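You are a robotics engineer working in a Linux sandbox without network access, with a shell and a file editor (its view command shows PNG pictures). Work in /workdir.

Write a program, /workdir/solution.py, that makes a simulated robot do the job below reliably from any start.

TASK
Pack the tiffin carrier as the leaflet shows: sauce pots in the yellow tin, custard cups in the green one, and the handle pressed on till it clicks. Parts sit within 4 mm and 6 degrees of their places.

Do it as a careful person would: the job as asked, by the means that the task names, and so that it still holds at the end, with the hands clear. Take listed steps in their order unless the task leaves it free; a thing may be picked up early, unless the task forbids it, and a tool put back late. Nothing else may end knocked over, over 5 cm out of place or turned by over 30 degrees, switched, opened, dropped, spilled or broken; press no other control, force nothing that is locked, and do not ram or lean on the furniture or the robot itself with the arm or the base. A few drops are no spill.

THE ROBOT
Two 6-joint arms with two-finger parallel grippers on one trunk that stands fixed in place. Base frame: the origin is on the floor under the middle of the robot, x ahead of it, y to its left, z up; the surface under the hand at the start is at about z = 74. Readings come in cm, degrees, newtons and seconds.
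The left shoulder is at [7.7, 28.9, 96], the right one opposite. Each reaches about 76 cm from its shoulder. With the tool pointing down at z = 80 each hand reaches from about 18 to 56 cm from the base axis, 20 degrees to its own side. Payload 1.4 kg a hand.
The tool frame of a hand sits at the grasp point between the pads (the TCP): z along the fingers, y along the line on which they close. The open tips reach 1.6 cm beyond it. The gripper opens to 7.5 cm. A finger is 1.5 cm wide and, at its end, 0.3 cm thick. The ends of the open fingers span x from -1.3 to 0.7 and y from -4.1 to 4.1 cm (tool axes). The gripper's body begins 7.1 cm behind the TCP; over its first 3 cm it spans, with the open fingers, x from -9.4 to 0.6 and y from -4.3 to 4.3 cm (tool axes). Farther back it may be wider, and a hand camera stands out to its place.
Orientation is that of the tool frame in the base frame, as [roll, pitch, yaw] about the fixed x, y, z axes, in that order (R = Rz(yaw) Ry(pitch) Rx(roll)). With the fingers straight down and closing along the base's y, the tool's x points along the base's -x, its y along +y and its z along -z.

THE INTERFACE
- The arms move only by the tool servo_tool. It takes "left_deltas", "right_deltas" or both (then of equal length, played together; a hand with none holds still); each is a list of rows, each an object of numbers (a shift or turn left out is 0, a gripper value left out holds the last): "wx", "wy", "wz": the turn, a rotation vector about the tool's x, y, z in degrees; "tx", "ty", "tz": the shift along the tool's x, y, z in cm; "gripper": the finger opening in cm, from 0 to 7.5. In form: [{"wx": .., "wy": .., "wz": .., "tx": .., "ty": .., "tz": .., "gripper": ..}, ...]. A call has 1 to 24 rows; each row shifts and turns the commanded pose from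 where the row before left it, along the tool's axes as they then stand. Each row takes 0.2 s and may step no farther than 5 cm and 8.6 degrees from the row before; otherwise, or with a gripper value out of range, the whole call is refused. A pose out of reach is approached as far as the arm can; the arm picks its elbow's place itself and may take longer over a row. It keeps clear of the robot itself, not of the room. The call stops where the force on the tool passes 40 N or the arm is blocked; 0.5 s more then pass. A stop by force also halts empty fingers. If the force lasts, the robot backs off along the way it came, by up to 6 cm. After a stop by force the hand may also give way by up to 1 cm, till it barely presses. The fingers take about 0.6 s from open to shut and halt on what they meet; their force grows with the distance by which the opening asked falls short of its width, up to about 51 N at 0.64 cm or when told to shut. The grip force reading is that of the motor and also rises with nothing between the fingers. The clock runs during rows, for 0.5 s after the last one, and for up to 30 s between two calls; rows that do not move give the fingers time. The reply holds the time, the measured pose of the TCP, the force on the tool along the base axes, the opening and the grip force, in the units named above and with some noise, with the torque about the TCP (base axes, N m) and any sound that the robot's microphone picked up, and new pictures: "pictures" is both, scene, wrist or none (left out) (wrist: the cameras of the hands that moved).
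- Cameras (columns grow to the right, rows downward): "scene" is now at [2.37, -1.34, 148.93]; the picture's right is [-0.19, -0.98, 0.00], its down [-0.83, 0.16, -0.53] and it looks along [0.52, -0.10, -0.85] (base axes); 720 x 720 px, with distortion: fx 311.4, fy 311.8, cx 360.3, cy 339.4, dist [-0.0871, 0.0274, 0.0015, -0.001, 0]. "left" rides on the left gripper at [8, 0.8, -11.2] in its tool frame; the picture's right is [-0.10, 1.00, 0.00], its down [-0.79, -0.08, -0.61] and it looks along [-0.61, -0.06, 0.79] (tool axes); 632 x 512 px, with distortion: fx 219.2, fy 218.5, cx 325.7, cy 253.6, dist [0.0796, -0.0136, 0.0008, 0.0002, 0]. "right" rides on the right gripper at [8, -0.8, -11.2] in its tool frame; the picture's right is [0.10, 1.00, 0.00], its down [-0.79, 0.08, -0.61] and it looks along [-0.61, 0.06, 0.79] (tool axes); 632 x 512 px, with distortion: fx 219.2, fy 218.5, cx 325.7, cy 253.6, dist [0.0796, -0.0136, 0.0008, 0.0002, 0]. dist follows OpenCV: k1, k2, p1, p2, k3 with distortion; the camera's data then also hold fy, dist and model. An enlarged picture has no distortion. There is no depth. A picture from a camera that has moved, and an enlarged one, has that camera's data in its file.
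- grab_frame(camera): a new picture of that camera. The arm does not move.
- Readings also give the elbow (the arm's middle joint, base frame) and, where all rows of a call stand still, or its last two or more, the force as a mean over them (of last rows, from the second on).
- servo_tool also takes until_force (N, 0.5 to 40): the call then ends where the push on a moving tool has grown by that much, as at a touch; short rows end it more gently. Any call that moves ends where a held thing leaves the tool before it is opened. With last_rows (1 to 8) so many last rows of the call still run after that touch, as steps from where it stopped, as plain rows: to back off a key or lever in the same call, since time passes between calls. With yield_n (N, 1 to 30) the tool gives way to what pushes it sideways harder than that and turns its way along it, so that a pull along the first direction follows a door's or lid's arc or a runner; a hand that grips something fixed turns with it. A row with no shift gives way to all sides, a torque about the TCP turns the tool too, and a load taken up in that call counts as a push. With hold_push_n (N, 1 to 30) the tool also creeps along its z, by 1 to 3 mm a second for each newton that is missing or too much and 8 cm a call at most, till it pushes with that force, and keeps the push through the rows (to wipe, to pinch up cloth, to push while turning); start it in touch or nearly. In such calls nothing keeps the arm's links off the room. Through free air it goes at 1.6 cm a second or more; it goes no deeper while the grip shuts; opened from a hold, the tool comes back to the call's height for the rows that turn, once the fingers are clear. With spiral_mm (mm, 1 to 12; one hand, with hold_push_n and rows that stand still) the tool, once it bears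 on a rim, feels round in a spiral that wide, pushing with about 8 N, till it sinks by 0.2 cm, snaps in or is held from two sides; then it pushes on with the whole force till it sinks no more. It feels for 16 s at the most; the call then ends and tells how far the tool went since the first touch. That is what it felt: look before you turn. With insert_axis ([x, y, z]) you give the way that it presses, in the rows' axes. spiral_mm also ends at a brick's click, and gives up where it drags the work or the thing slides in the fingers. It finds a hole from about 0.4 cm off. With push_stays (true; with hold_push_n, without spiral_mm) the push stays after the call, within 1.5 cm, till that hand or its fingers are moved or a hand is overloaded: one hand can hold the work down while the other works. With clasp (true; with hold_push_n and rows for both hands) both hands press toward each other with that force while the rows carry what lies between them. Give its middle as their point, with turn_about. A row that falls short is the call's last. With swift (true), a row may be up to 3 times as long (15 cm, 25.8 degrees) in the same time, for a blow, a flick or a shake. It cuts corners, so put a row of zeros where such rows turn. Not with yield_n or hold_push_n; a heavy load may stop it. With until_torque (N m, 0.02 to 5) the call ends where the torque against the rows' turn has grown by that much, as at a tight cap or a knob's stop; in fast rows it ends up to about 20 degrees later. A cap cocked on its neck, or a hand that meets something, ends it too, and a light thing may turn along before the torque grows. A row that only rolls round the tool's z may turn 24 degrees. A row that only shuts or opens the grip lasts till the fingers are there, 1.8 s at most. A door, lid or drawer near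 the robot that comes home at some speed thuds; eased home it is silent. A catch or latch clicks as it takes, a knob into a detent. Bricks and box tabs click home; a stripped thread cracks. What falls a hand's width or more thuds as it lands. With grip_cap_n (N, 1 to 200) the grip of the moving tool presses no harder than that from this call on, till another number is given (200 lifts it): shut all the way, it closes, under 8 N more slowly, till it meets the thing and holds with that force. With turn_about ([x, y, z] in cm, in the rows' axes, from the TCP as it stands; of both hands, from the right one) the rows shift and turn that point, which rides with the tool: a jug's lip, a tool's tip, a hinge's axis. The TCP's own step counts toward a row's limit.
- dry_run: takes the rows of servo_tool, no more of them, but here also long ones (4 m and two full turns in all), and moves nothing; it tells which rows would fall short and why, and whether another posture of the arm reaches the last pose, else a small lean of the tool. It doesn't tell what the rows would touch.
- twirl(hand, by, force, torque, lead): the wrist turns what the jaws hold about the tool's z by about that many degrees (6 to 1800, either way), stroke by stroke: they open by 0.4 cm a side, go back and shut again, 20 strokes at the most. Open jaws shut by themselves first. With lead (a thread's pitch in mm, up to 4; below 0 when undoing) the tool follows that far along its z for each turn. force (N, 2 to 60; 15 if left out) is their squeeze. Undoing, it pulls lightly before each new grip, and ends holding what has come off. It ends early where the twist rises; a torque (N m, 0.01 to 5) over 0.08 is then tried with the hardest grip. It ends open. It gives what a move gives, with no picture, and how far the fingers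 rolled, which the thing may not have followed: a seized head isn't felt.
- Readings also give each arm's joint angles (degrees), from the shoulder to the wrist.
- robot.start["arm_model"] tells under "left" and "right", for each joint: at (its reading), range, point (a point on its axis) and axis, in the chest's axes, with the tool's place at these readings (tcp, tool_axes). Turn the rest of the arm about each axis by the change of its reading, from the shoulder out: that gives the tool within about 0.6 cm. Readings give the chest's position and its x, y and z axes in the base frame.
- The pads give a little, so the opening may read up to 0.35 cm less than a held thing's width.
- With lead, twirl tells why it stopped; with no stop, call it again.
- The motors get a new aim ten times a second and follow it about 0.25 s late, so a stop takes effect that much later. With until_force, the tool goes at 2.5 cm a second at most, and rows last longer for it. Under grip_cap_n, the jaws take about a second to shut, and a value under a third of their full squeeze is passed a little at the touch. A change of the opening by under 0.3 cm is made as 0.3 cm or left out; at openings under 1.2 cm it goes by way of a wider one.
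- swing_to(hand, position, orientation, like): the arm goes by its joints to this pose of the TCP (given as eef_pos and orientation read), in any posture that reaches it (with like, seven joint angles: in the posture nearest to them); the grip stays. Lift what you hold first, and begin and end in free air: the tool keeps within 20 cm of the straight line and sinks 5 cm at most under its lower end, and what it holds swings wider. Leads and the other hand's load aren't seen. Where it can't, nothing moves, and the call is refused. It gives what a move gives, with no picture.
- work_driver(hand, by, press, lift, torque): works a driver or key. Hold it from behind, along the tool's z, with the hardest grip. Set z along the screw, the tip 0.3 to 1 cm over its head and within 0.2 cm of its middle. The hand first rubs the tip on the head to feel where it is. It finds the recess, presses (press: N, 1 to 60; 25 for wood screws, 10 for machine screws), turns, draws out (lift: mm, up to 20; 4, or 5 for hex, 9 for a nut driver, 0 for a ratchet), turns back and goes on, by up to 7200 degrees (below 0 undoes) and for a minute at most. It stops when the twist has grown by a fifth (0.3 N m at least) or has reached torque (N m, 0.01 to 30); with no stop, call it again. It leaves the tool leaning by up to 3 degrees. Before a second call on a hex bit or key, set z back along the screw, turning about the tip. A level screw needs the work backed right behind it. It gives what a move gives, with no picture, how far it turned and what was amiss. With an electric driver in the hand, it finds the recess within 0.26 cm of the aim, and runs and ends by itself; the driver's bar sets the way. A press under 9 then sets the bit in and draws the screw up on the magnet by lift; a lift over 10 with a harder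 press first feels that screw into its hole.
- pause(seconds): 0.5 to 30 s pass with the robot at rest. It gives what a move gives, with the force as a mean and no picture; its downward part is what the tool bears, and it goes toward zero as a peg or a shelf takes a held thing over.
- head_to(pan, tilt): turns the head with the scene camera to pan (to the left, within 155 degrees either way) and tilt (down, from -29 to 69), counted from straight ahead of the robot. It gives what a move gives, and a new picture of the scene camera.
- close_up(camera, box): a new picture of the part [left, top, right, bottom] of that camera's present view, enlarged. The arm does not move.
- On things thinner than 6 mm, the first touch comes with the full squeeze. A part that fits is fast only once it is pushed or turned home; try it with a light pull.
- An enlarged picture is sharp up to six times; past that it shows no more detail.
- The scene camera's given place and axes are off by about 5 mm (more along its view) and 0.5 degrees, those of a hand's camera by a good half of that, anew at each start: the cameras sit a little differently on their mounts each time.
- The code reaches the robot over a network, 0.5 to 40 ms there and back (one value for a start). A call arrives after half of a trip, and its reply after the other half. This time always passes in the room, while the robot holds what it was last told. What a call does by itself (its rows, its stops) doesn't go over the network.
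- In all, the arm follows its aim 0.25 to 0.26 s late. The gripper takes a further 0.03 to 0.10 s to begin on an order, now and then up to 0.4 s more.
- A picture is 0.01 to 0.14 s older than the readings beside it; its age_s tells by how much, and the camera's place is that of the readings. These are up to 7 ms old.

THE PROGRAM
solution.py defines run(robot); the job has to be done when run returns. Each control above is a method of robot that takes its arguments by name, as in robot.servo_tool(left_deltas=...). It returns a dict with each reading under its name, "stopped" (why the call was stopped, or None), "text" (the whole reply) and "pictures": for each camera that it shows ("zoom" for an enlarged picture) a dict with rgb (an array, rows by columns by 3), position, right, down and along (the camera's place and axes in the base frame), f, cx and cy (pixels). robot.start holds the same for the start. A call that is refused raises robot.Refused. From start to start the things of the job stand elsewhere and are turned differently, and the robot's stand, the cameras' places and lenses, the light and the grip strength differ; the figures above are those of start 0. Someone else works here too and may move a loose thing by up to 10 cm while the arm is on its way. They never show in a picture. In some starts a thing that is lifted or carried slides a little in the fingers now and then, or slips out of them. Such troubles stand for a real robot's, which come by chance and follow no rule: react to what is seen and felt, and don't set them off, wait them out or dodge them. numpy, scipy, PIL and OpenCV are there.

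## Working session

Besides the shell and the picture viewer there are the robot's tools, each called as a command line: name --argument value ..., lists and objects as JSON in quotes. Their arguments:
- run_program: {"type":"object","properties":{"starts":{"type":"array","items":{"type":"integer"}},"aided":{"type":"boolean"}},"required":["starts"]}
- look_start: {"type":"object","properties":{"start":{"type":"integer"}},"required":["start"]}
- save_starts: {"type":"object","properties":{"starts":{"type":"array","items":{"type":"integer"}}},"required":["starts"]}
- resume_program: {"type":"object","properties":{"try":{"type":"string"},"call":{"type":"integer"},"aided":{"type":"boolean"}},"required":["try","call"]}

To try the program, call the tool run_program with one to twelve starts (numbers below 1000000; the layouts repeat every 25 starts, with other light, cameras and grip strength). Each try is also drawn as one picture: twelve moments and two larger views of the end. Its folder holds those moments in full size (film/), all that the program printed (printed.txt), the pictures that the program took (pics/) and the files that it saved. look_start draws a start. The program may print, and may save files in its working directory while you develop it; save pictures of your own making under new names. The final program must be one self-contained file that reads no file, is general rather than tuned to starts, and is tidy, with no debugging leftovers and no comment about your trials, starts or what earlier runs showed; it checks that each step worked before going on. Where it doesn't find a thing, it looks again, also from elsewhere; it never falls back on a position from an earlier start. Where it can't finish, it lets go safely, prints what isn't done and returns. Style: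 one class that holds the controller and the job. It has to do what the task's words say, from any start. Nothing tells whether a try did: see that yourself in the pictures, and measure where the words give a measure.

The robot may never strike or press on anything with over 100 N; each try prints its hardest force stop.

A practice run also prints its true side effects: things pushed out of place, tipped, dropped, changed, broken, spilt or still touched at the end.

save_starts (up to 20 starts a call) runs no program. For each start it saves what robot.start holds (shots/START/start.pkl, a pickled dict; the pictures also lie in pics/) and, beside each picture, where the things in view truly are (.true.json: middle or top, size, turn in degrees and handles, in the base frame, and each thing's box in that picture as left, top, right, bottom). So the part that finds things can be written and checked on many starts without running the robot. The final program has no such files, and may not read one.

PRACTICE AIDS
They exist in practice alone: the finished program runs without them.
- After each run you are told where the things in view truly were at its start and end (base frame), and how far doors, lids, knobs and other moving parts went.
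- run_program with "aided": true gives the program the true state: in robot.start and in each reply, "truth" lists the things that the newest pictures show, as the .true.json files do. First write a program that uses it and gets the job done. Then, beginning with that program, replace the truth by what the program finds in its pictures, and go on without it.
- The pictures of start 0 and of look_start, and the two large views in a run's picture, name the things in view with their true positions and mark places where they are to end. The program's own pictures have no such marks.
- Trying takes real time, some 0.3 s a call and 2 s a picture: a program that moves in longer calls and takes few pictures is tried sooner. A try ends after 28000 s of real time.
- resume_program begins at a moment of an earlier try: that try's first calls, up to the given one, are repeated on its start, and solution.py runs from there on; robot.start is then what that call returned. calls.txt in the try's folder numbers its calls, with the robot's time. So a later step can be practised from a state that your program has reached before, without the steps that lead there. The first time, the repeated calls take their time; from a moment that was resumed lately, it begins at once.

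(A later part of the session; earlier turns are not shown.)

run_program --starts '[2,3,5,6,8,9]' --aided true

```text
start 2: the program ran to its end; ended at 981 s after 793 calls; force stops 0; side effects: none; picture: runs/025_start2/film.png
truly, at the start (base frame, cm): carrier frame middle [50.9, -11.9, 82.8], turned -46.0 degrees; blue tin middle [32.2, 11.8, 76.5], turned -122.0 degrees; yellow tin middle [52.2, 5.8, 76.5], turned 4.0 degrees; green tin middle [28.2, -28.2, 76.5], turned 94.0 degrees; sauce pot middle [61.0, 24.3, 75.4], turned 120.0 degrees; sauce pot middle [39.9, 32.1, 75.4], turned 17.0 degrees; custard cup middle [41.6, -27.4, 75.3], turned -70.0 degrees; custard cup middle [27.0, -49.9, 75.3], turned 171.0 degrees; cream lid middle [54.7, -31.3, 75.6], turned -168.0 degrees; carrier handle middle [54.3, -49.5, 75.2], turned 159.0 degrees; peg board middle [45.7, -45.0, 75.1], turned -69.0 degrees; copper cooler middle [32.0, 80.6, 79.1], turned -90.0 degrees
truly, at the end (base frame, cm): carrier frame middle [45.8, -13.3, 82.8], turned -68.0 degrees; blue tin middle [45.9, -13.4, 77.3], turned -68.0 degrees; yellow tin middle [45.8, -13.4, 81.8], turned -67.0 degrees; green tin middle [45.7, -13.4, 86.3], turned 112.0 degrees; sauce pot middle [44.9, -10.7, 81.4], turned -155.0 degrees; cream lid middle [45.9, -13.3, 89.7], turned -146.0 degrees; carrier handle middle [45.8, -13.3, 93.2], turned 112.0 degrees; peg board middle [45.7, -45.0, 75.1], turned -69.0 degrees
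The tiffin carrier is packed.
packed 9

start 3: the program ran to its end; ended at 763 s after 636 calls; force stops 0; side effects: none; picture: runs/025_start3/film.png
truly, at the start (base frame, cm): carrier frame middle [40.0, -18.0, 82.8], turned -169.0 degrees; blue tin middle [39.2, 0.3, 76.5], turned 70.0 degrees; yellow tin middle [58.5, 0.2, 76.5], turned 36.0 degrees; green tin middle [36.3, -36.0, 76.5], turned -27.0 degrees; sauce pot middle [35.6, 18.4, 75.4], turned -108.0 degrees; sauce pot middle [56.3, 13.8, 75.4], turned 176.0 degrees; custard cup middle [67.4, -58.0, 75.3], turned -8.0 degrees; custard cup middle [42.2, -58.9, 75.3], turned 46.0 degrees; cream lid middle [58.8, -27.1, 75.6], turned -35.0 degrees; carrier handle middle [47.7, -61.3, 74.9], turned 91.0 degrees; peg board middle [57.0, -46.0, 75.1], turned -90.0 degrees; copper cooler middle [37.0, 75.6, 79.1], turned -90.0 degrees
truly, at the end (base frame, cm): carrier frame middle [45.4, -15.8, 82.8], turned 110.0 degrees; blue tin middle [45.5, -15.9, 77.3], turned 110.0 degrees; yellow tin middle [45.5, -15.9, 81.8], turned 110.0 degrees; green tin middle [45.6, -15.8, 86.3], turned -70.0 degrees; sauce pot middle [44.6, -13.5, 81.4], turned 61.0 degrees; sauce pot middle [46.5, -18.4, 81.4], turned -148.0 degrees; cream lid middle [45.6, -15.9, 89.7], turned -15.0 degrees; carrier handle middle [45.4, -15.8, 93.2], turned 110.0 degrees
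The tiffin carrier is packed.
packed 9

start 5: the program ran to its end; ended at 856 s after 773 calls; force stops 0; side effects: none; picture: runs/025_start5/film.png
truly, at the start (base frame, cm): carrier frame middle [37.6, -11.2, 82.8], turned 82.0 degrees; blue tin middle [38.6, 17.0, 76.5], turned -101.0 degrees; yellow tin middle [56.0, 5.1, 76.5], turned 118.0 degrees; green tin middle [36.8, -31.0, 76.5], turned -126.0 degrees; sauce pot middle [31.6, 34.0, 75.4], turned 178.0 degrees; sauce pot middle [50.3, 21.4, 75.4], turned -131.0 degrees; custard cup middle [54.9, -13.0, 75.3], turned -73.0 degrees; custard cup middle [31.5, -51.2, 75.3], turned -122.0 degrees; cream lid middle [54.9, -25.4, 75.6], turned 80.0 degrees; carrier handle middle [53.3, -48.8, 74.9], turned 177.0 degrees; peg board middle [57.0, -36.0, 75.1], turned -90.0 degrees
truly, at the end (base frame, cm): carrier frame middle [43.1, -9.8, 82.8], turned 120.0 degrees; blue tin middle [43.1, -9.9, 77.3], turned -60.0 degrees; yellow tin middle [43.1, -9.9, 81.8], turned 120.0 degrees; green tin middle [43.2, -9.8, 86.3], turned -60.0 degrees; sauce pot middle [41.9, -7.5, 81.4], turned -61.0 degrees; cream lid middle [43.3, -9.8, 89.7], turned 109.0 degrees; carrier handle middle [43.1, -9.8, 93.2], turned 120.0 degrees
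The tiffin carrier is packed.
packed 9

start 6: the program ran to its end; ended at 1477 s after 841 calls; force stops 0; side effects: none; picture: runs/025_start6/film.png
truly, at the start (base frame, cm): carrier frame middle [42.2, -13.6, 82.8], turned -8.0 degrees; blue tin middle [41.0, 1.5, 76.5], turned 0.0 degrees; yellow tin middle [46.6, 20.4, 76.5], turned 82.0 degrees; green tin middle [37.4, -38.0, 76.5], turned -45.0 degrees; sauce pot middle [35.2, 19.9, 75.4], turned -103.0 degrees; sauce pot middle [54.9, -0.1, 75.4], turned 14.0 degrees; custard cup middle [65.5, -54.3, 75.3], turned -115.0 degrees; custard cup middle [60.4, -28.2, 75.3], turned -12.0 degrees; cream lid middle [61.8, -14.3, 75.6], turned 127.0 degrees; carrier handle middle [42.9, -60.8, 74.9], turned -154.0 degrees; peg board middle [57.0, -46.0, 75.1], turned -90.0 degrees
truly, at the end (base frame, cm): carrier frame middle [43.6, -14.1, 82.8], turned -81.0 degrees; blue tin middle [43.7, -14.1, 77.3], turned 99.0 degrees; yellow tin middle [43.7, -14.1, 81.8], turned -81.0 degrees; green tin middle [43.4, -14.0, 86.5], turned -81.0 degrees; sauce pot middle [43.4, -11.4, 81.4], turned 132.0 degrees; sauce pot middle [44.2, -16.8, 81.4], turned 52.0 degrees; custard cup middle [65.5, -54.3, 75.3], turned -115.0 degrees; custard cup middle [33.5, -5.1, 75.3], turned 124.0 degrees; cream lid middle [61.8, -14.3, 75.6], turned 127.0 degrees; carrier handle middle [42.9, -60.8, 74.9], turned -154.0 degrees
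Not done: first cup, second cup, lid, handle
packed 5

start 8: the program ran to its end; ended at 671 s after 608 calls; force stops 0; side effects: none; picture: runs/025_start8/film.png
truly, at the start (base frame, cm): carrier frame middle [37.1, -10.0, 82.8], turned -11.0 degrees; blue tin middle [40.0, 11.0, 76.5], turned -45.0 degrees; yellow tin middle [61.6, 14.6, 76.5], turned 58.0 degrees; green tin middle [41.3, -29.8, 76.5], turned 1.0 degrees; sauce pot middle [56.0, 33.1, 75.4], turned 138.0 degrees; sauce pot middle [42.1, 42.6, 75.4], turned -150.0 degrees; custard cup middle [54.9, -50.6, 75.3], turned 121.0 degrees; custard cup middle [33.1, -57.2, 75.3], turned -53.0 degrees; cream lid middle [59.0, -6.6, 75.6], turned 73.0 degrees; carrier handle middle [58.3, -36.9, 76.1], turned -59.0 degrees
truly, at the end (base frame, cm): carrier frame middle [41.0, -7.1, 82.8], turned -58.0 degrees; blue tin middle [41.2, -7.2, 77.3], turned -58.0 degrees; yellow tin middle [41.1, -7.2, 81.8], turned 122.0 degrees; green tin middle [41.1, -7.2, 86.3], turned 122.0 degrees; sauce pot middle [42.6, -9.5, 81.4], turned -118.0 degrees; custard cup middle [39.7, -4.8, 85.8], turned -161.0 degrees; cream lid middle [41.2, -7.3, 89.7], turned 74.0 degrees; carrier handle middle [41.0, -7.1, 93.2], turned 122.0 degrees
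The tiffin carrier is packed.
packed 9

start 9: the program ran to its end; ended at 2494 s after 1514 calls; force stops 0; side effects: none; picture: runs/025_start9/film.png
truly, at the start (base frame, cm): carrier frame middle [41.7, -13.7, 82.8], turned 150.0 degrees; blue tin middle [33.4, 7.6, 76.5], turned -9.0 degrees; yellow tin middle [50.6, 6.0, 76.5], turned -93.0 degrees; green tin middle [33.1, -34.5, 76.5], turned 83.0 degrees; sauce pot middle [33.2, 22.4, 75.4], turned 123.0 degrees; sauce pot middle [43.1, 19.4, 75.4], turned 161.0 degrees; custard cup middle [35.9, -61.9, 75.3], turned -74.0 degrees; custard cup middle [27.1, -48.1, 75.3], turned 168.0 degrees; cream lid middle [47.4, -32.9, 75.6], turned -80.0 degrees; carrier handle middle [63.2, -41.1, 75.3], turned -80.0 degrees; peg board middle [54.1, -48.1, 75.1], turned -90.0 degrees
truly, at the end (base frame, cm): carrier frame middle [44.4, -12.8, 82.8], turned 115.0 degrees; blue tin middle [44.5, -12.9, 77.3], turned 114.0 degrees; yellow tin middle [44.4, -12.8, 81.8], turned -65.0 degrees; green tin middle [44.5, -12.8, 86.3], turned 115.0 degrees; sauce pot middle [45.6, -15.2, 81.4], turned 132.0 degrees; sauce pot middle [43.4, -10.6, 81.4], turned -8.0 degrees; cream lid middle [44.8, -13.2, 90.0], turned -106.0 degrees; carrier handle middle [63.2, -41.1, 75.3], turned -80.0 degrees
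Not done: lid, handle
packed 7
```

```bash
cd /workdir; ./sm 025
```

```text
== runs/025_start2 12 packed
503   571s NOT PACKED lid [ 0.16  0.22 14.39] true [([0.09, -0.04, 15.7], 0)]
556   620s NOT PACKED lid [ 0.2   0.15 14.38] true [([0.04, 0.09, 15.7], 0)]
621   709s TROUBLE the handle is not where it was
628   730s TROUBLE the handle is not where it was
644   760s TROUBLE the left arm has no clear way
658   788s TROUBLE the handle is not where it was
683   823s TROUBLE the frame is not where it was
717   875s TROUBLE the frame is not where it was
   TEXT heard: snap
== runs/025_start3 10 packed
   TEXT heard: snap
== runs/025_start5 11 packed
450   525s TROUBLE the right arm has no clear way
472   556s TROUBLE the right arm has no clear way
500   595s TROUBLE the right arm was stopped: stopped in row 3 (right hand): the held thing left the tool; the commanded pose is now the measured one
606   698s NOT PACKED lid [ 0.18  0.21 14.49] true [([-0.24, -0.21, 16.0], 3)]
   TEXT heard: snap
== runs/025_start6 6 packed
249   302s NOT PACKED first pot [ 2.99 -0.14  5.99] true [([-2.9, 0.26, 7.4], 0)]
422   498s TROUBLE the first cup lies too askew in the fingers to be put in its place
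521   586s TROUBLE the first cup does not come into line with its place
535   614s SEARCH frame
560   688s TROUBLE the frame is nowhere to be seen
563   692s SEARCH frame
588   766s TROUBLE the frame is nowhere to be seen
591   771s SEARCH frame
616   845s TROUBLE the frame is nowhere to be seen
619   849s SEARCH frame
644   923s TROUBLE the frame is nowhere to be seen
647   928s SEARCH frame
672  1002s TROUBLE the frame is nowhere to be seen
675  1006s SEARCH frame
700  1080s TROUBLE the frame is nowhere to be seen
703  1084s SEARCH frame
728  1158s TROUBLE the frame is nowhere to be seen
731  1163s SEARCH frame
756  1237s TROUBLE the frame is nowhere to be seen
759  1242s SEARCH frame
784  1316s TROUBLE the frame is nowhere to be seen
787  1320s SEARCH frame
812  1394s TROUBLE the frame is nowhere to be seen
815  1398s SEARCH frame
840  1473s TROUBLE the frame is nowhere to be seen
== runs/025_start8 11 packed
209   244s NOT PACKED first pot [2.93 0.13 5.99] true [([-2.83, -0.0, 7.4], 0)]
   TEXT heard: snap
== runs/025_start9 20 packed
227   280s SEARCH second pot
253   344s SEARCH second pot
279   408s SEARCH second pot
305   472s SEARCH second pot
331   536s SEARCH second pot
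357   600s SEARCH second pot
636   942s NOT PACKED lid [ 0.24  0.23 14.42] true [([-0.17, -0.14, 15.7], 0)]
669   977s NOT PACKED lid [ 0.17  0.25 14.4 ] true [([-0.26, -0.1, 15.7], 0)]
704  1013s NOT PACKED lid [-0.12 -0.09 14.48] true [([-0.35, -0.28, 16.0], 4)]
739  1049s NOT PACKED lid [ 0.04 -0.18 14.44] true [([-0.25, -0.32, 16.0], 4)]
773  1084s NOT PACKED lid [ 0.2   0.24 14.41] true [([-0.21, -0.23, 15.7], 0)]
804  1117s NOT PACKED lid [ 0.21  0.21 14.43] true [([-0.21, -0.23, 15.7], 0)]
845  1157s NOT PACKED lid [-0.09 -0.31 14.43] true [([-0.34, -0.51, 16.0], 8)]
896  1208s NOT PACKED lid [-0.07 -0.18 14.46] true [([-0.25, -0.32, 16.0], 4)]
936  1253s NOT PACKED lid [-0.28 -0.18 14.56] true [([-0.35, -0.28, 16.0], 8)]
975  1291s NOT PACKED lid [ 0.38  0.19 14.41] true [([-0.04, -0.09, 15.7], 0)]
1070  1370s NOT PACKED lid [-0.11 -0.12 14.54] true [([-0.31, -0.19, 16.0], 7)]
1135  1426s NOT PACKED lid [ 0.22  0.25 14.38] true [([-0.13, -0.05, 15.7], 0)]
1171  1465s NOT PACKED lid [-0.35  0.02 14.56] true [([-0.53, -0.19, 16.0], 7)]
1175  1472s TROUBLE the lid is not where it was
1178  1478s SEARCH frame
1203  1557s TROUBLE the frame is nowhere to be seen
1206  1562s SEARCH frame
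1231  1641s TROUBLE the frame is nowhere to be seen
1234  1646s SEARCH frame
1259  1725s TROUBLE the frame is nowhere to be seen
1262  1730s SEARCH frame
1288  1809s TROUBLE the frame is nowhere to be seen
1291  1814s SEARCH frame
1316  1892s TROUBLE the frame is nowhere to be seen
1319  1897s SEARCH frame
1344  1976s TROUBLE the frame is nowhere to be seen
1347  1982s SEARCH frame
1372  2061s TROUBLE the frame is nowhere to be seen
1375  2066s SEARCH frame
1401  2144s TROUBLE the frame is nowhere to be seen
1404  2149s SEARCH frame
1429  2230s TROUBLE the frame is nowhere to be seen
1432  2236s SEARCH frame
1457  2318s TROUBLE the frame is nowhere to be seen
1460  2323s SEARCH frame
1485  2404s TROUBLE the frame is nowhere to be seen
1488  2410s SEARCH frame
1513  2489s TROUBLE the frame is nowhere to be seen
```

```bash
cd /workdir; wc -l src/*.py; cat src/1_geometry.py src/2_shapes.py
```

```text
  129 src/1_geometry.py
  207 src/2_shapes.py
  186 src/3_matching.py
  275 src/4_motion.py
  305 src/5_seeing.py
  166 src/6_planning.py
  286 src/7_job.py
 1554 total
"""Packs the tiffin carrier in the leaflet's order and presses its handle on.

Lengths are in cm and angles in degrees. A pose is a 4 x 4 matrix. A part's own frame lies in the middle
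of its underside, with z up and x along the line of the rods. The world is what the scene camera sees;
the hands' errors against it are estimated from the pictures as the job goes on.
"""
import contextlib
import itertools
import math

import cv2
import numpy as np
from numpy.linalg import inv, norm
from scipy.spatial import ConvexHull
from scipy.spatial.transform import Rotation

X, Y, Z = np.eye(3)

SIDE = {"left": 1, "right": -1}
UPPER_ARM, FOREARM, ELBOW_BEND, WRIST = 26.4, 25.224, 13.79, 7.4
TCP_FROM_WRIST = np.array([4.4, 0.0, 16.64])
JOINT_MIN = np.array([-100.0, -80.0, 26.0, -88.0, 15.0, -118.0])
JOINT_MAX = np.array([100.0, 110.0, 165.0, 88.0, 165.0, 118.0])
STICK_SLIP = np.array([0.05, 0.08, 0.1, 0.3, 0.08, 0.08])
STIFFNESS = np.array([120.0, 120.0, 110.0, 20.0, 20.0, 17.0])  # N cm for a degree
PLATE_FRONT, PLATE_TOP, COLUMN_RADIUS = 15.5, 85.5, 6.5
PARKED = np.array([-45.0, -14.0, 94.0, 82.0, 90.0, 0.0])

ROD_X, ROD_TOP, SLOT_X = 6.8, 17.7, 2.65
TIN_FLOOR, TIN_RIM, LUG_BOTTOM = 0.72, 5.0, 3.2
GRIP_Z, GRIP_RADIUS = 4.75, 1.0
SEATS = {"blue tin": 0.79, "yellow tin": 5.27, "green tin": 9.75, "lid": 14.12, "handle": 16.4}
REGRASP_COST = 2.0
STEPS = ("blue tin", "yellow tin", "first pot", "second pot", "green tin", "first cup", "second cup", "lid", "handle")
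HOLDER = {"pot": "yellow tin", "cup": "green tin"}
TINS = ("blue tin", "yellow tin", "green tin")
KIND = {"frame": "frame", "blue tin": "rice tin", "yellow tin": "tin", "first pot": "pot", "second pot": "pot",
        "green tin": "tin", "first cup": "cup", "second cup": "cup", "lid": "lid", "handle": "handle",
        "peg board": "board"}


# ---------------------------------------------------------------- poses and the arms' geometry

def unit(v):
    return v / norm(v, axis=-1, keepdims=True)


def pose(rotation, position=(0, 0, 0)):
    m = np.eye(4)
    m[:3, :3], m[:3, 3] = rotation, position
    return m


def shift(v):
    return pose(np.eye(3), v)


def turn(axis, degrees):
    return pose(cv2.Rodrigues(axis * math.radians(degrees))[0])


def apply(m, points):
    return points @ m[:3, :3].T + m[:3, 3]


def change(a, b, point=np.zeros(3)):
    """Shift of a body's point and turn of the body, in world axes, from pose a to pose b."""
    spin = Rotation.from_matrix(b[:3, :3] @ a[:3, :3].T).as_rotvec(degrees=True)
    return np.r_[apply(b, point) - apply(a, point), spin]


def changed(a, step, point=np.zeros(3)):
    """The pose that lies this change away from a."""
    pivot = apply(a, point)
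    return shift(pivot + step[:3]) @ turn(step[3:], 1) @ shift(-pivot) @ a


def yaw(m):
    return math.degrees(math.atan2(m[1, 0], m[0, 0]))


def lean(m):
    return math.degrees(math.acos(min(1.0, max(-1.0, m[2, 2]))))


def shoulder(hand):
    return np.array([6.0, 30.0 * SIDE[hand], 96.0])


def forward(hand, q):
    """The tool's pose at the joint angles q."""
    side = SIDE[hand]
    angles = np.radians([q[1], q[1] + q[2] - ELBOW_BEND, q[1] + q[2] + q[3]])
    links = np.array([UPPER_ARM, FOREARM, WRIST])
    wrist = [2 + links @ np.sin(angles), 0, links @ np.cos(angles)]
    return (shift(shoulder(hand)) @ turn(Z, -side * q[0]) @ shift(wrist) @ turn(Y, q[1] + q[2] + q[3])
            @ turn(X, side * (90 - q[4])) @ turn(Z, -side * q[5]) @ shift(TCP_FROM_WRIST))


def backward(hand, tool):
    """The elbow-up joint angles for a tool pose, regardless of their limits; None where it is out of reach."""
    side = SIDE[hand]
    x, y, z = apply(tool, -TCP_FROM_WRIST) - shoulder(hand)
    azimuth = math.degrees(math.atan2(y, x))
    r = turn(Z, -azimuth) @ tool
    pitch = math.atan2(r[0, 2], r[2, 2]) % (2 * math.pi)
    out, up = math.hypot(x, y) - 2 - WRIST * math.sin(pitch), z - WRIST * math.cos(pitch)
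    cosine = (out ** 2 + up ** 2 - UPPER_ARM ** 2 - FOREARM ** 2) / (2 * UPPER_ARM * FOREARM)
    if abs(cosine) > 1:
        return None
    elbow = math.acos(cosine)
    upper = math.atan2(out, up) - math.atan2(FOREARM * math.sin(elbow), UPPER_ARM + FOREARM * cosine)
    upper, elbow, pitch, swing, roll = np.degrees(
        [upper, elbow, pitch, math.asin(np.clip(-r[1, 2], -1, 1)), math.atan2(r[1, 0], r[1, 1])])
    elbow += ELBOW_BEND
    return np.array([-side * azimuth, upper, elbow, pitch - upper - elbow, 90 - side * swing, -side * roll])


def link_poses(hand, q):
    """The poses of the upper arm and of the forearm, each with its z along it."""
    upper = shift(shoulder(hand)) @ turn(Z, -SIDE[hand] * q[0]) @ shift(2 * X) @ turn(Y, q[1])
    return upper, upper @ shift(UPPER_ARM * Z) @ turn(Y, q[2] - ELBOW_BEND)


def dead_band(q):
    """About how far a joint's aim has to be turned back before friction lets the joint follow."""
    return np.array([0.62, 1.6 + 0.9 * math.sin(math.radians(q[1])), 1.8, 1.3, 1.2, 1.0])


# ---------------------------------------------------------------- models of the parts and of the hand
# An edge sample is a row of: point (3), tangent (3), radius of the rod whose outline it is, contrast
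# (-1: brighter inside, 1: darker inside, 0: either) and where it shows (1: near side, -1: far side, 0: both).

def ring(radius, z, count, x=0.0, contrast=0, side=0):
    angles = (np.arange(count) + 0.5) * 2 * np.pi / count
    out = np.c_[np.cos(angles), np.sin(angles), np.zeros(count)]
    return np.c_[radius * out + [x, 0, z], np.cross(Z, out), np.tile([0, contrast, side], (count, 1))]


def line(a, b, count, contrast=0, radius=0.0):
    a, b = np.array(a, float), np.array(b, float)
    share = (np.arange(count)[:, None] + 0.5) / count
    return np.c_[a + share * (b - a), np.tile(np.r_[unit(b - a), radius, contrast, 0], (count, 1))]


def polyline(corners, counts, contrast=0):
    return np.vstack([line(a, b, count, contrast) for a, b, count in zip(corners, corners[1:], counts)])


def flanks(a, b, radius, count, contrast=0):
    return np.vstack([line(a, b, count, contrast, radius), line(b, a, count, contrast, radius)])


def hoops(radius, heights, x=0.0, count=None):
    return np.vstack([ring(radius, z, count or int(14 * radius) + 4, x)[:, :3] for z in heights])


def lattice(xs, ys, zs):
    return np.array(list(itertools.product(xs, ys, zs)), float)


def solid(points):
    """The planes that bound the points' convex hull."""
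    return np.unique(np.round(ConvexHull(points).equations, 4), axis=0)


def drum(radius, bottom, top, x=0.0):
    return hoops(radius, (bottom, top), x, 24 if radius > 3 else 12)


def shape(edges, pieces, cloud, symmetry=180, bowls=()):
    """Edges to match, convex pieces that hide things (bowls: those open on top) and a cloud to keep clear of."""
    cloud = np.vstack(cloud)
    centre = (cloud.min(0) + cloud.max(0)) / 2
    return {"edges": np.vstack(edges), "pieces": pieces, "solids": [solid(piece) for piece in pieces], "bowls": bowls,
            "cloud": cloud, "centre": centre, "size": norm(cloud - centre, axis=1).max(),
            "turns": range(0, 360, symmetry)}


def moved_edges(m, edges):
    return np.c_[apply(m, edges[:, :3]), edges[:, 3:6] @ m[:3, :3].T, edges[:, 6:]]


def assembly(parts):
    """One shape made of several, given as pairs of shape and pose."""
    pieces, bowls = [], []
    for model, place in parts:
        bowls += [len(pieces) + index for index in model["bowls"]]
        pieces += [apply(place, piece) for piece in model["pieces"]]
    return shape([moved_edges(place, model["edges"]) for model, place in parts], pieces,
                 [apply(place, model["cloud"]) for model, place in parts], bowls=bowls)


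def tin_shape(divided, covered=False):
    edges = [flanks([0, 0, 0.8], [0, 0, 4.4], 5.5, 8)]
    if covered:
        edges += [ring(5.53, 4.79, 50, contrast=1, side=1), ring(5.49, 4.97, 50, contrast=-1, side=1)]
    else:
        edges += [ring(5.23, 4.72, 70, contrast=-1, side=-1), ring(5.3, 5.02, 70, contrast=-1, side=1),
                  ring(5.53, 4.85, 50, side=1), ring(5.5, 4.98, 50, side=-1), ring(5.5, 0.52, 40, side=1)]
    pieces, cloud = [drum(5.35, 0.5, 4.87)], [hoops(5.5, (0.5, 2, 3.5, 5)), hoops(5.2, (2, 3.5, 5))]
    for s in (-1, 1):
        edges += [ring(1.1, 4.22, 24, s * ROD_X), ring(0.43, 4.22, 16, s * ROD_X, contrast=1),
                  ring(1.1, 3.24, 12, s * ROD_X, side=1)]
        pieces.append(drum(1.1, 3.24, 4.22, s * ROD_X))
        cloud.append(hoops(1.1, (3.2, 4.2), s * ROD_X))
        if divided:
            edges.append(line([0.14 * s, -4.9 * s, 3.2], [0.14 * s, 4.9 * s, 3.2], 20, contrast=-1))
            cloud.append(lattice([0.14 * s], np.linspace(-5, 5, 21), (2, 3.2)))
    return shape(edges, pieces, cloud, bowls=[] if covered else [0])


def frame_shape():
    edges, pieces = [ring(5.4, 0.55, 70, contrast=-1)], [drum(5.38, 0, 0.55)]
    cloud = [hoops(radius, [0.5]) for radius in (1.5, 3.5, 5.4)]
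    for s in (-1, 1):
        tab = np.array([[5.6, -1.07, 0.42], [7.87, -1.07, 0.42], [7.87, 1.07, 0.42], [5.6, 1.07, 0.42]]) * [s, s, 1]
        edges += [polyline(tab, (6, 6, 6), contrast=-1), ring(0.2, 17.4, 8, s * ROD_X, side=-1),
                  flanks([s * ROD_X, 0, 1], [s * ROD_X, 0, 17.2], 0.28, 30)]
        pieces += [drum(0.25, 0, 17.4, s * ROD_X), np.vstack([tab * [1, 1, 0], tab * [1, 1, 0.95]])]
        cloud += [tab * [1, 1, 0], hoops(0.3, np.linspace(0.5, ROD_TOP, 36), s * ROD_X, 4)]
    return shape(edges, pieces, cloud)


def pot_shape():
    edges = [ring(2.0, 2.9, 40, side=1), ring(2.1, 2.85, 40, side=-1), ring(1.81, 0.05, 40, side=1),
             ring(2.1, 2.1, 30, side=1), flanks([0, 0, 2.2], [0, 0, 2.75], 2.1, 4),
             flanks([0, 0, 0.2], [0, 0, 2], 1.87, 6)]
    return shape(edges, [drum(2.05, 2.2, 2.8), drum(1.75, 0, 2.2)], [hoops(2.1, (0, 1.5, 2.9)), hoops(1, [2.9])], 15)


def cup_shape():
    edges = [ring(2.11, 2.7, 50), ring(1.77, 0.4, 30, side=1), ring(2.07, 2.42, 36, contrast=-1, side=1),
             ring(2.07, 2.03, 36, contrast=1, side=1), flanks([0, 0, 1.2], [0, 0, 2.6], 2.05, 6)]
    return shape(edges, [drum(1.95, 1, 2.65), drum(1.5, 0, 1)], [hoops(2.1, (0, 1.5, 2.7)), hoops(1, [2.7])], 15)


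def lid_shape():
    edges = [ring(5.52, 0.88, 90, contrast=-1, side=-1), ring(5.5, 0.62, 90, contrast=-1, side=1),
             ring(1.07, 2.97, 24, contrast=1, side=-1), ring(1.02, 1.35, 24, contrast=1, side=1),
             flanks([0, 0, 1.5], [0, 0, 2.9], 1.02, 6)]
    cloud = [hoops(5.5, (0, 0.9)), hoops(3.5, [1.0]), hoops(1.05, (1.5, 3.2))]
    return shape(edges, [drum(0.9, 1, 3.1), np.vstack([drum(5.4, 0.1, 0.8), drum(1, 1, 1.25)])], cloud, 15)


def handle_shape():
    length, width, under, over = 7.65, 0.85, 1.38, 1.68
    along = shift(Z * GRIP_Z) @ turn(Y, 90)
    edges = [flanks([-3.75, 0, GRIP_Z], [3.75, 0, GRIP_Z], GRIP_RADIUS, 14)]
    pieces = [lattice((-length, length), (-width, width), (under, over)),
              apply(along, drum(GRIP_RADIUS - 0.03, -4.05, 4.05))]
    cloud = [lattice(np.linspace(-length, length, 31), (-width, width), (under, over)),
             apply(along, hoops(GRIP_RADIUS, np.linspace(-4, 4, 13), count=12))]
    for s in (-1, 1):
        edges += [line([-length, s * width, z], [length, s * width, z], 14) for z in (under, over)]
        edges += [line([s * length, -width, z], [s * length, width, z], 3) for z in (under, over)]
        end = moved_edges(along, ring(0.8, s * 4.03, 10))
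        wire = np.array([[5.67, 0, 1.8], [5.67, 0, 3.66], [5.52, 0, 4.2], [5.12, 0, 4.6], [4.58, 0, GRIP_Z],
                         [4.1, 0, GRIP_Z]]) * [s, 1, 1]
        edges += [flanks(a, b, 0.26, count) for a, b, count in zip(wire, wire[1:], (8, 2, 2, 2, 2))]
        edges += [end, ring(0.79, -0.02, 20, s * ROD_X), flanks([s * ROD_X, 0, 0.15], [s * ROD_X, 0, 1.3], 0.79, 5)]
        pieces.append(drum(0.76, 0, under, s * ROD_X))
        cloud += [hoops(0.8, (0, 0.7), s * ROD_X), wire, lattice([5.67 * s], [0], (2.4, 3))]
    return shape(edges, pieces, cloud)


def board_shape():
    top = np.array([[8.5, -2.5, 1], [8.5, 2.5, 1], [-8.5, 2.5, 1], [-8.5, -2.5, 1], [8.5, -2.5, 1]])
    edges = [polyline(top, (10, 30, 10, 30))]
    edges += [flanks([s * ROD_X, 0, 1.1], [s * ROD_X, 0, 2.2], 0.25, 4) for s in (-1, 1)]
    cloud = [lattice(np.linspace(-8.5, 8.5, 35), np.linspace(-2.5, 2.5, 11), [1]), top * [1, 1, 0]]
    cloud += [hoops(0.25, (1.6, 2.3), s * ROD_X) for s in (-1, 1)]
    return shape(edges, [lattice((-8.5, 8.5), (-2.5, 2.5), (0, 0.95))], cloud)


def finger_outline(opening):
    """The edges of both fingers as the hand's camera sees them, in the tool's frame."""
    corners = np.array([[-4.47, 0.19, -2.86], [-1.63, 0, 0.29], [-0.44, 0, 1.6], [0.53, 0.03, 1.6], [0.6, 0.27, 1.6],
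                        [0.62, 0.74, -1.15], [0.62, 1.79, -3.63]]) + Y * opening / 2
    edges = [polyline(corners * [1, s, 1], (14, 7, 4, 3, 10, 14)) for s in (-1, 1)]
    return shape(edges, [], [corners, corners * [1, -1, 1]])


def hand_pieces(hand, opening):
    """Corners of the convex pieces of a hand: the fingers' sections, body, wrist, camera stalk and camera."""
    sections = [(1.6, -0.44, 0.3), (-1.15, -2.9, 0.75), (-4, -6.3, 2.0), (-5, -9, 2.3), (-7.1, -9.4, 2.3)]
    layers = [lattice((back, 0.6), (opening / 2, opening / 2 + thick), [z]) for z, back, thick in sections]
    pieces = [np.vstack(pair) * [1, s, 1] for s in (-1, 1) for pair in zip(layers, layers[1:])]
    y = 0.8 * SIDE[hand]
    return pieces + [lattice((-9.4, 0.6), (-4.3, 4.3), (-10.5, -7.1)), hoops(4.2, (-28, -10.5), -4.4, 10),
                     lattice((-1, 7), (y - 0.7, y + 0.7), (-13, -11.3)),
                     lattice((6.4, 10), (y - 1.6, y + 1.6), (-13.3, -9.7))]


def pinch(x, y, lowest, heading, tilt):
    """A tool pose with its pads over (x, y), its tips down to lowest and its fingers leaning towards heading."""
    tool = turn(Z, heading) @ turn(Y, 180 - tilt)
    pad = apply(tool, np.array([-0.15, 0, 0.8]))
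    tip = apply(tool, np.array([[-0.44, 0, 1.6], [0.6, 0, 1.6]]))[:, 2].min()
    return shift([x - pad[0], y - pad[1], lowest - tip]) @ tool


def grasp_of(tool, width, play, force, cost):
    """A way to hold a part: the tool's pose in the part's frame, the width held and the fingers' play on each side."""
    return {"tool": tool, "width": width, "play": play, "force": force, "cost": cost}


def handle_grasp(roll, tilt):
    tool = shift(Z * GRIP_Z) @ turn(X, roll) @ pinch(0, 0, -0.55, 0, tilt)
    return grasp_of(tool, 2 * GRIP_RADIUS, 0.6, 200, abs(roll) / 60 + tilt / 25)


def grasps(kind):
    """The ways to hold a kind of part."""
    def wall(lowest, cost):
        return [grasp_of(turn(Z, -s * 8) @ pinch(0, s * 5.35, lowest, 0, tilt), 0.3, 0.9, 200, cost + abs(tilt) / 25)
                for s in (-1, 1) for tilt in (0, 10, 20, 30, 40)]

    tilts = (-8, 0, 8, 16, 25, 35, 45, 52)
    if kind == "rice tin":
        return wall(3.7, 0)
    if kind == "tin":
        return wall(2.6, 2) + [grasp_of(pinch(0, 0, 1.5, 90, tilt), 0.3, 1.0, 200, abs(tilt - 15) / 25)
                               for tilt in (0, 8, 16, 25, 35, 45)]
    if kind in ("pot", "cup"):
        lowest, force = (1.45, 15) if kind == "pot" else (1.25, 10)
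        return [grasp_of(pinch(0, 0, lowest, 0, tilt), 4.2, 0.7, force, (tilt / 22) ** 2) for tilt in tilts]
    if kind == "lid":
        return [grasp_of(pinch(0, 0, 1.6, 0, tilt), 2.1, 1.0, 40, abs(tilt - 10) / 25) for tilt in tilts]
    if kind == "frame":
        return [grasp_of(pinch(ROD_X, 0, 12.5, heading, tilt), 0.6, 1.2, 200, abs(tilt - 16) / 25)
                for heading in (-90, 90) for tilt in (8, 16, 25, 35)]
    return [handle_grasp(roll, tilt) for size in (0, 30, 60, 70, 80, 90, 105, 120) for roll in {-size, size}
            for tilt in (0, 15, 30, 45)]
```

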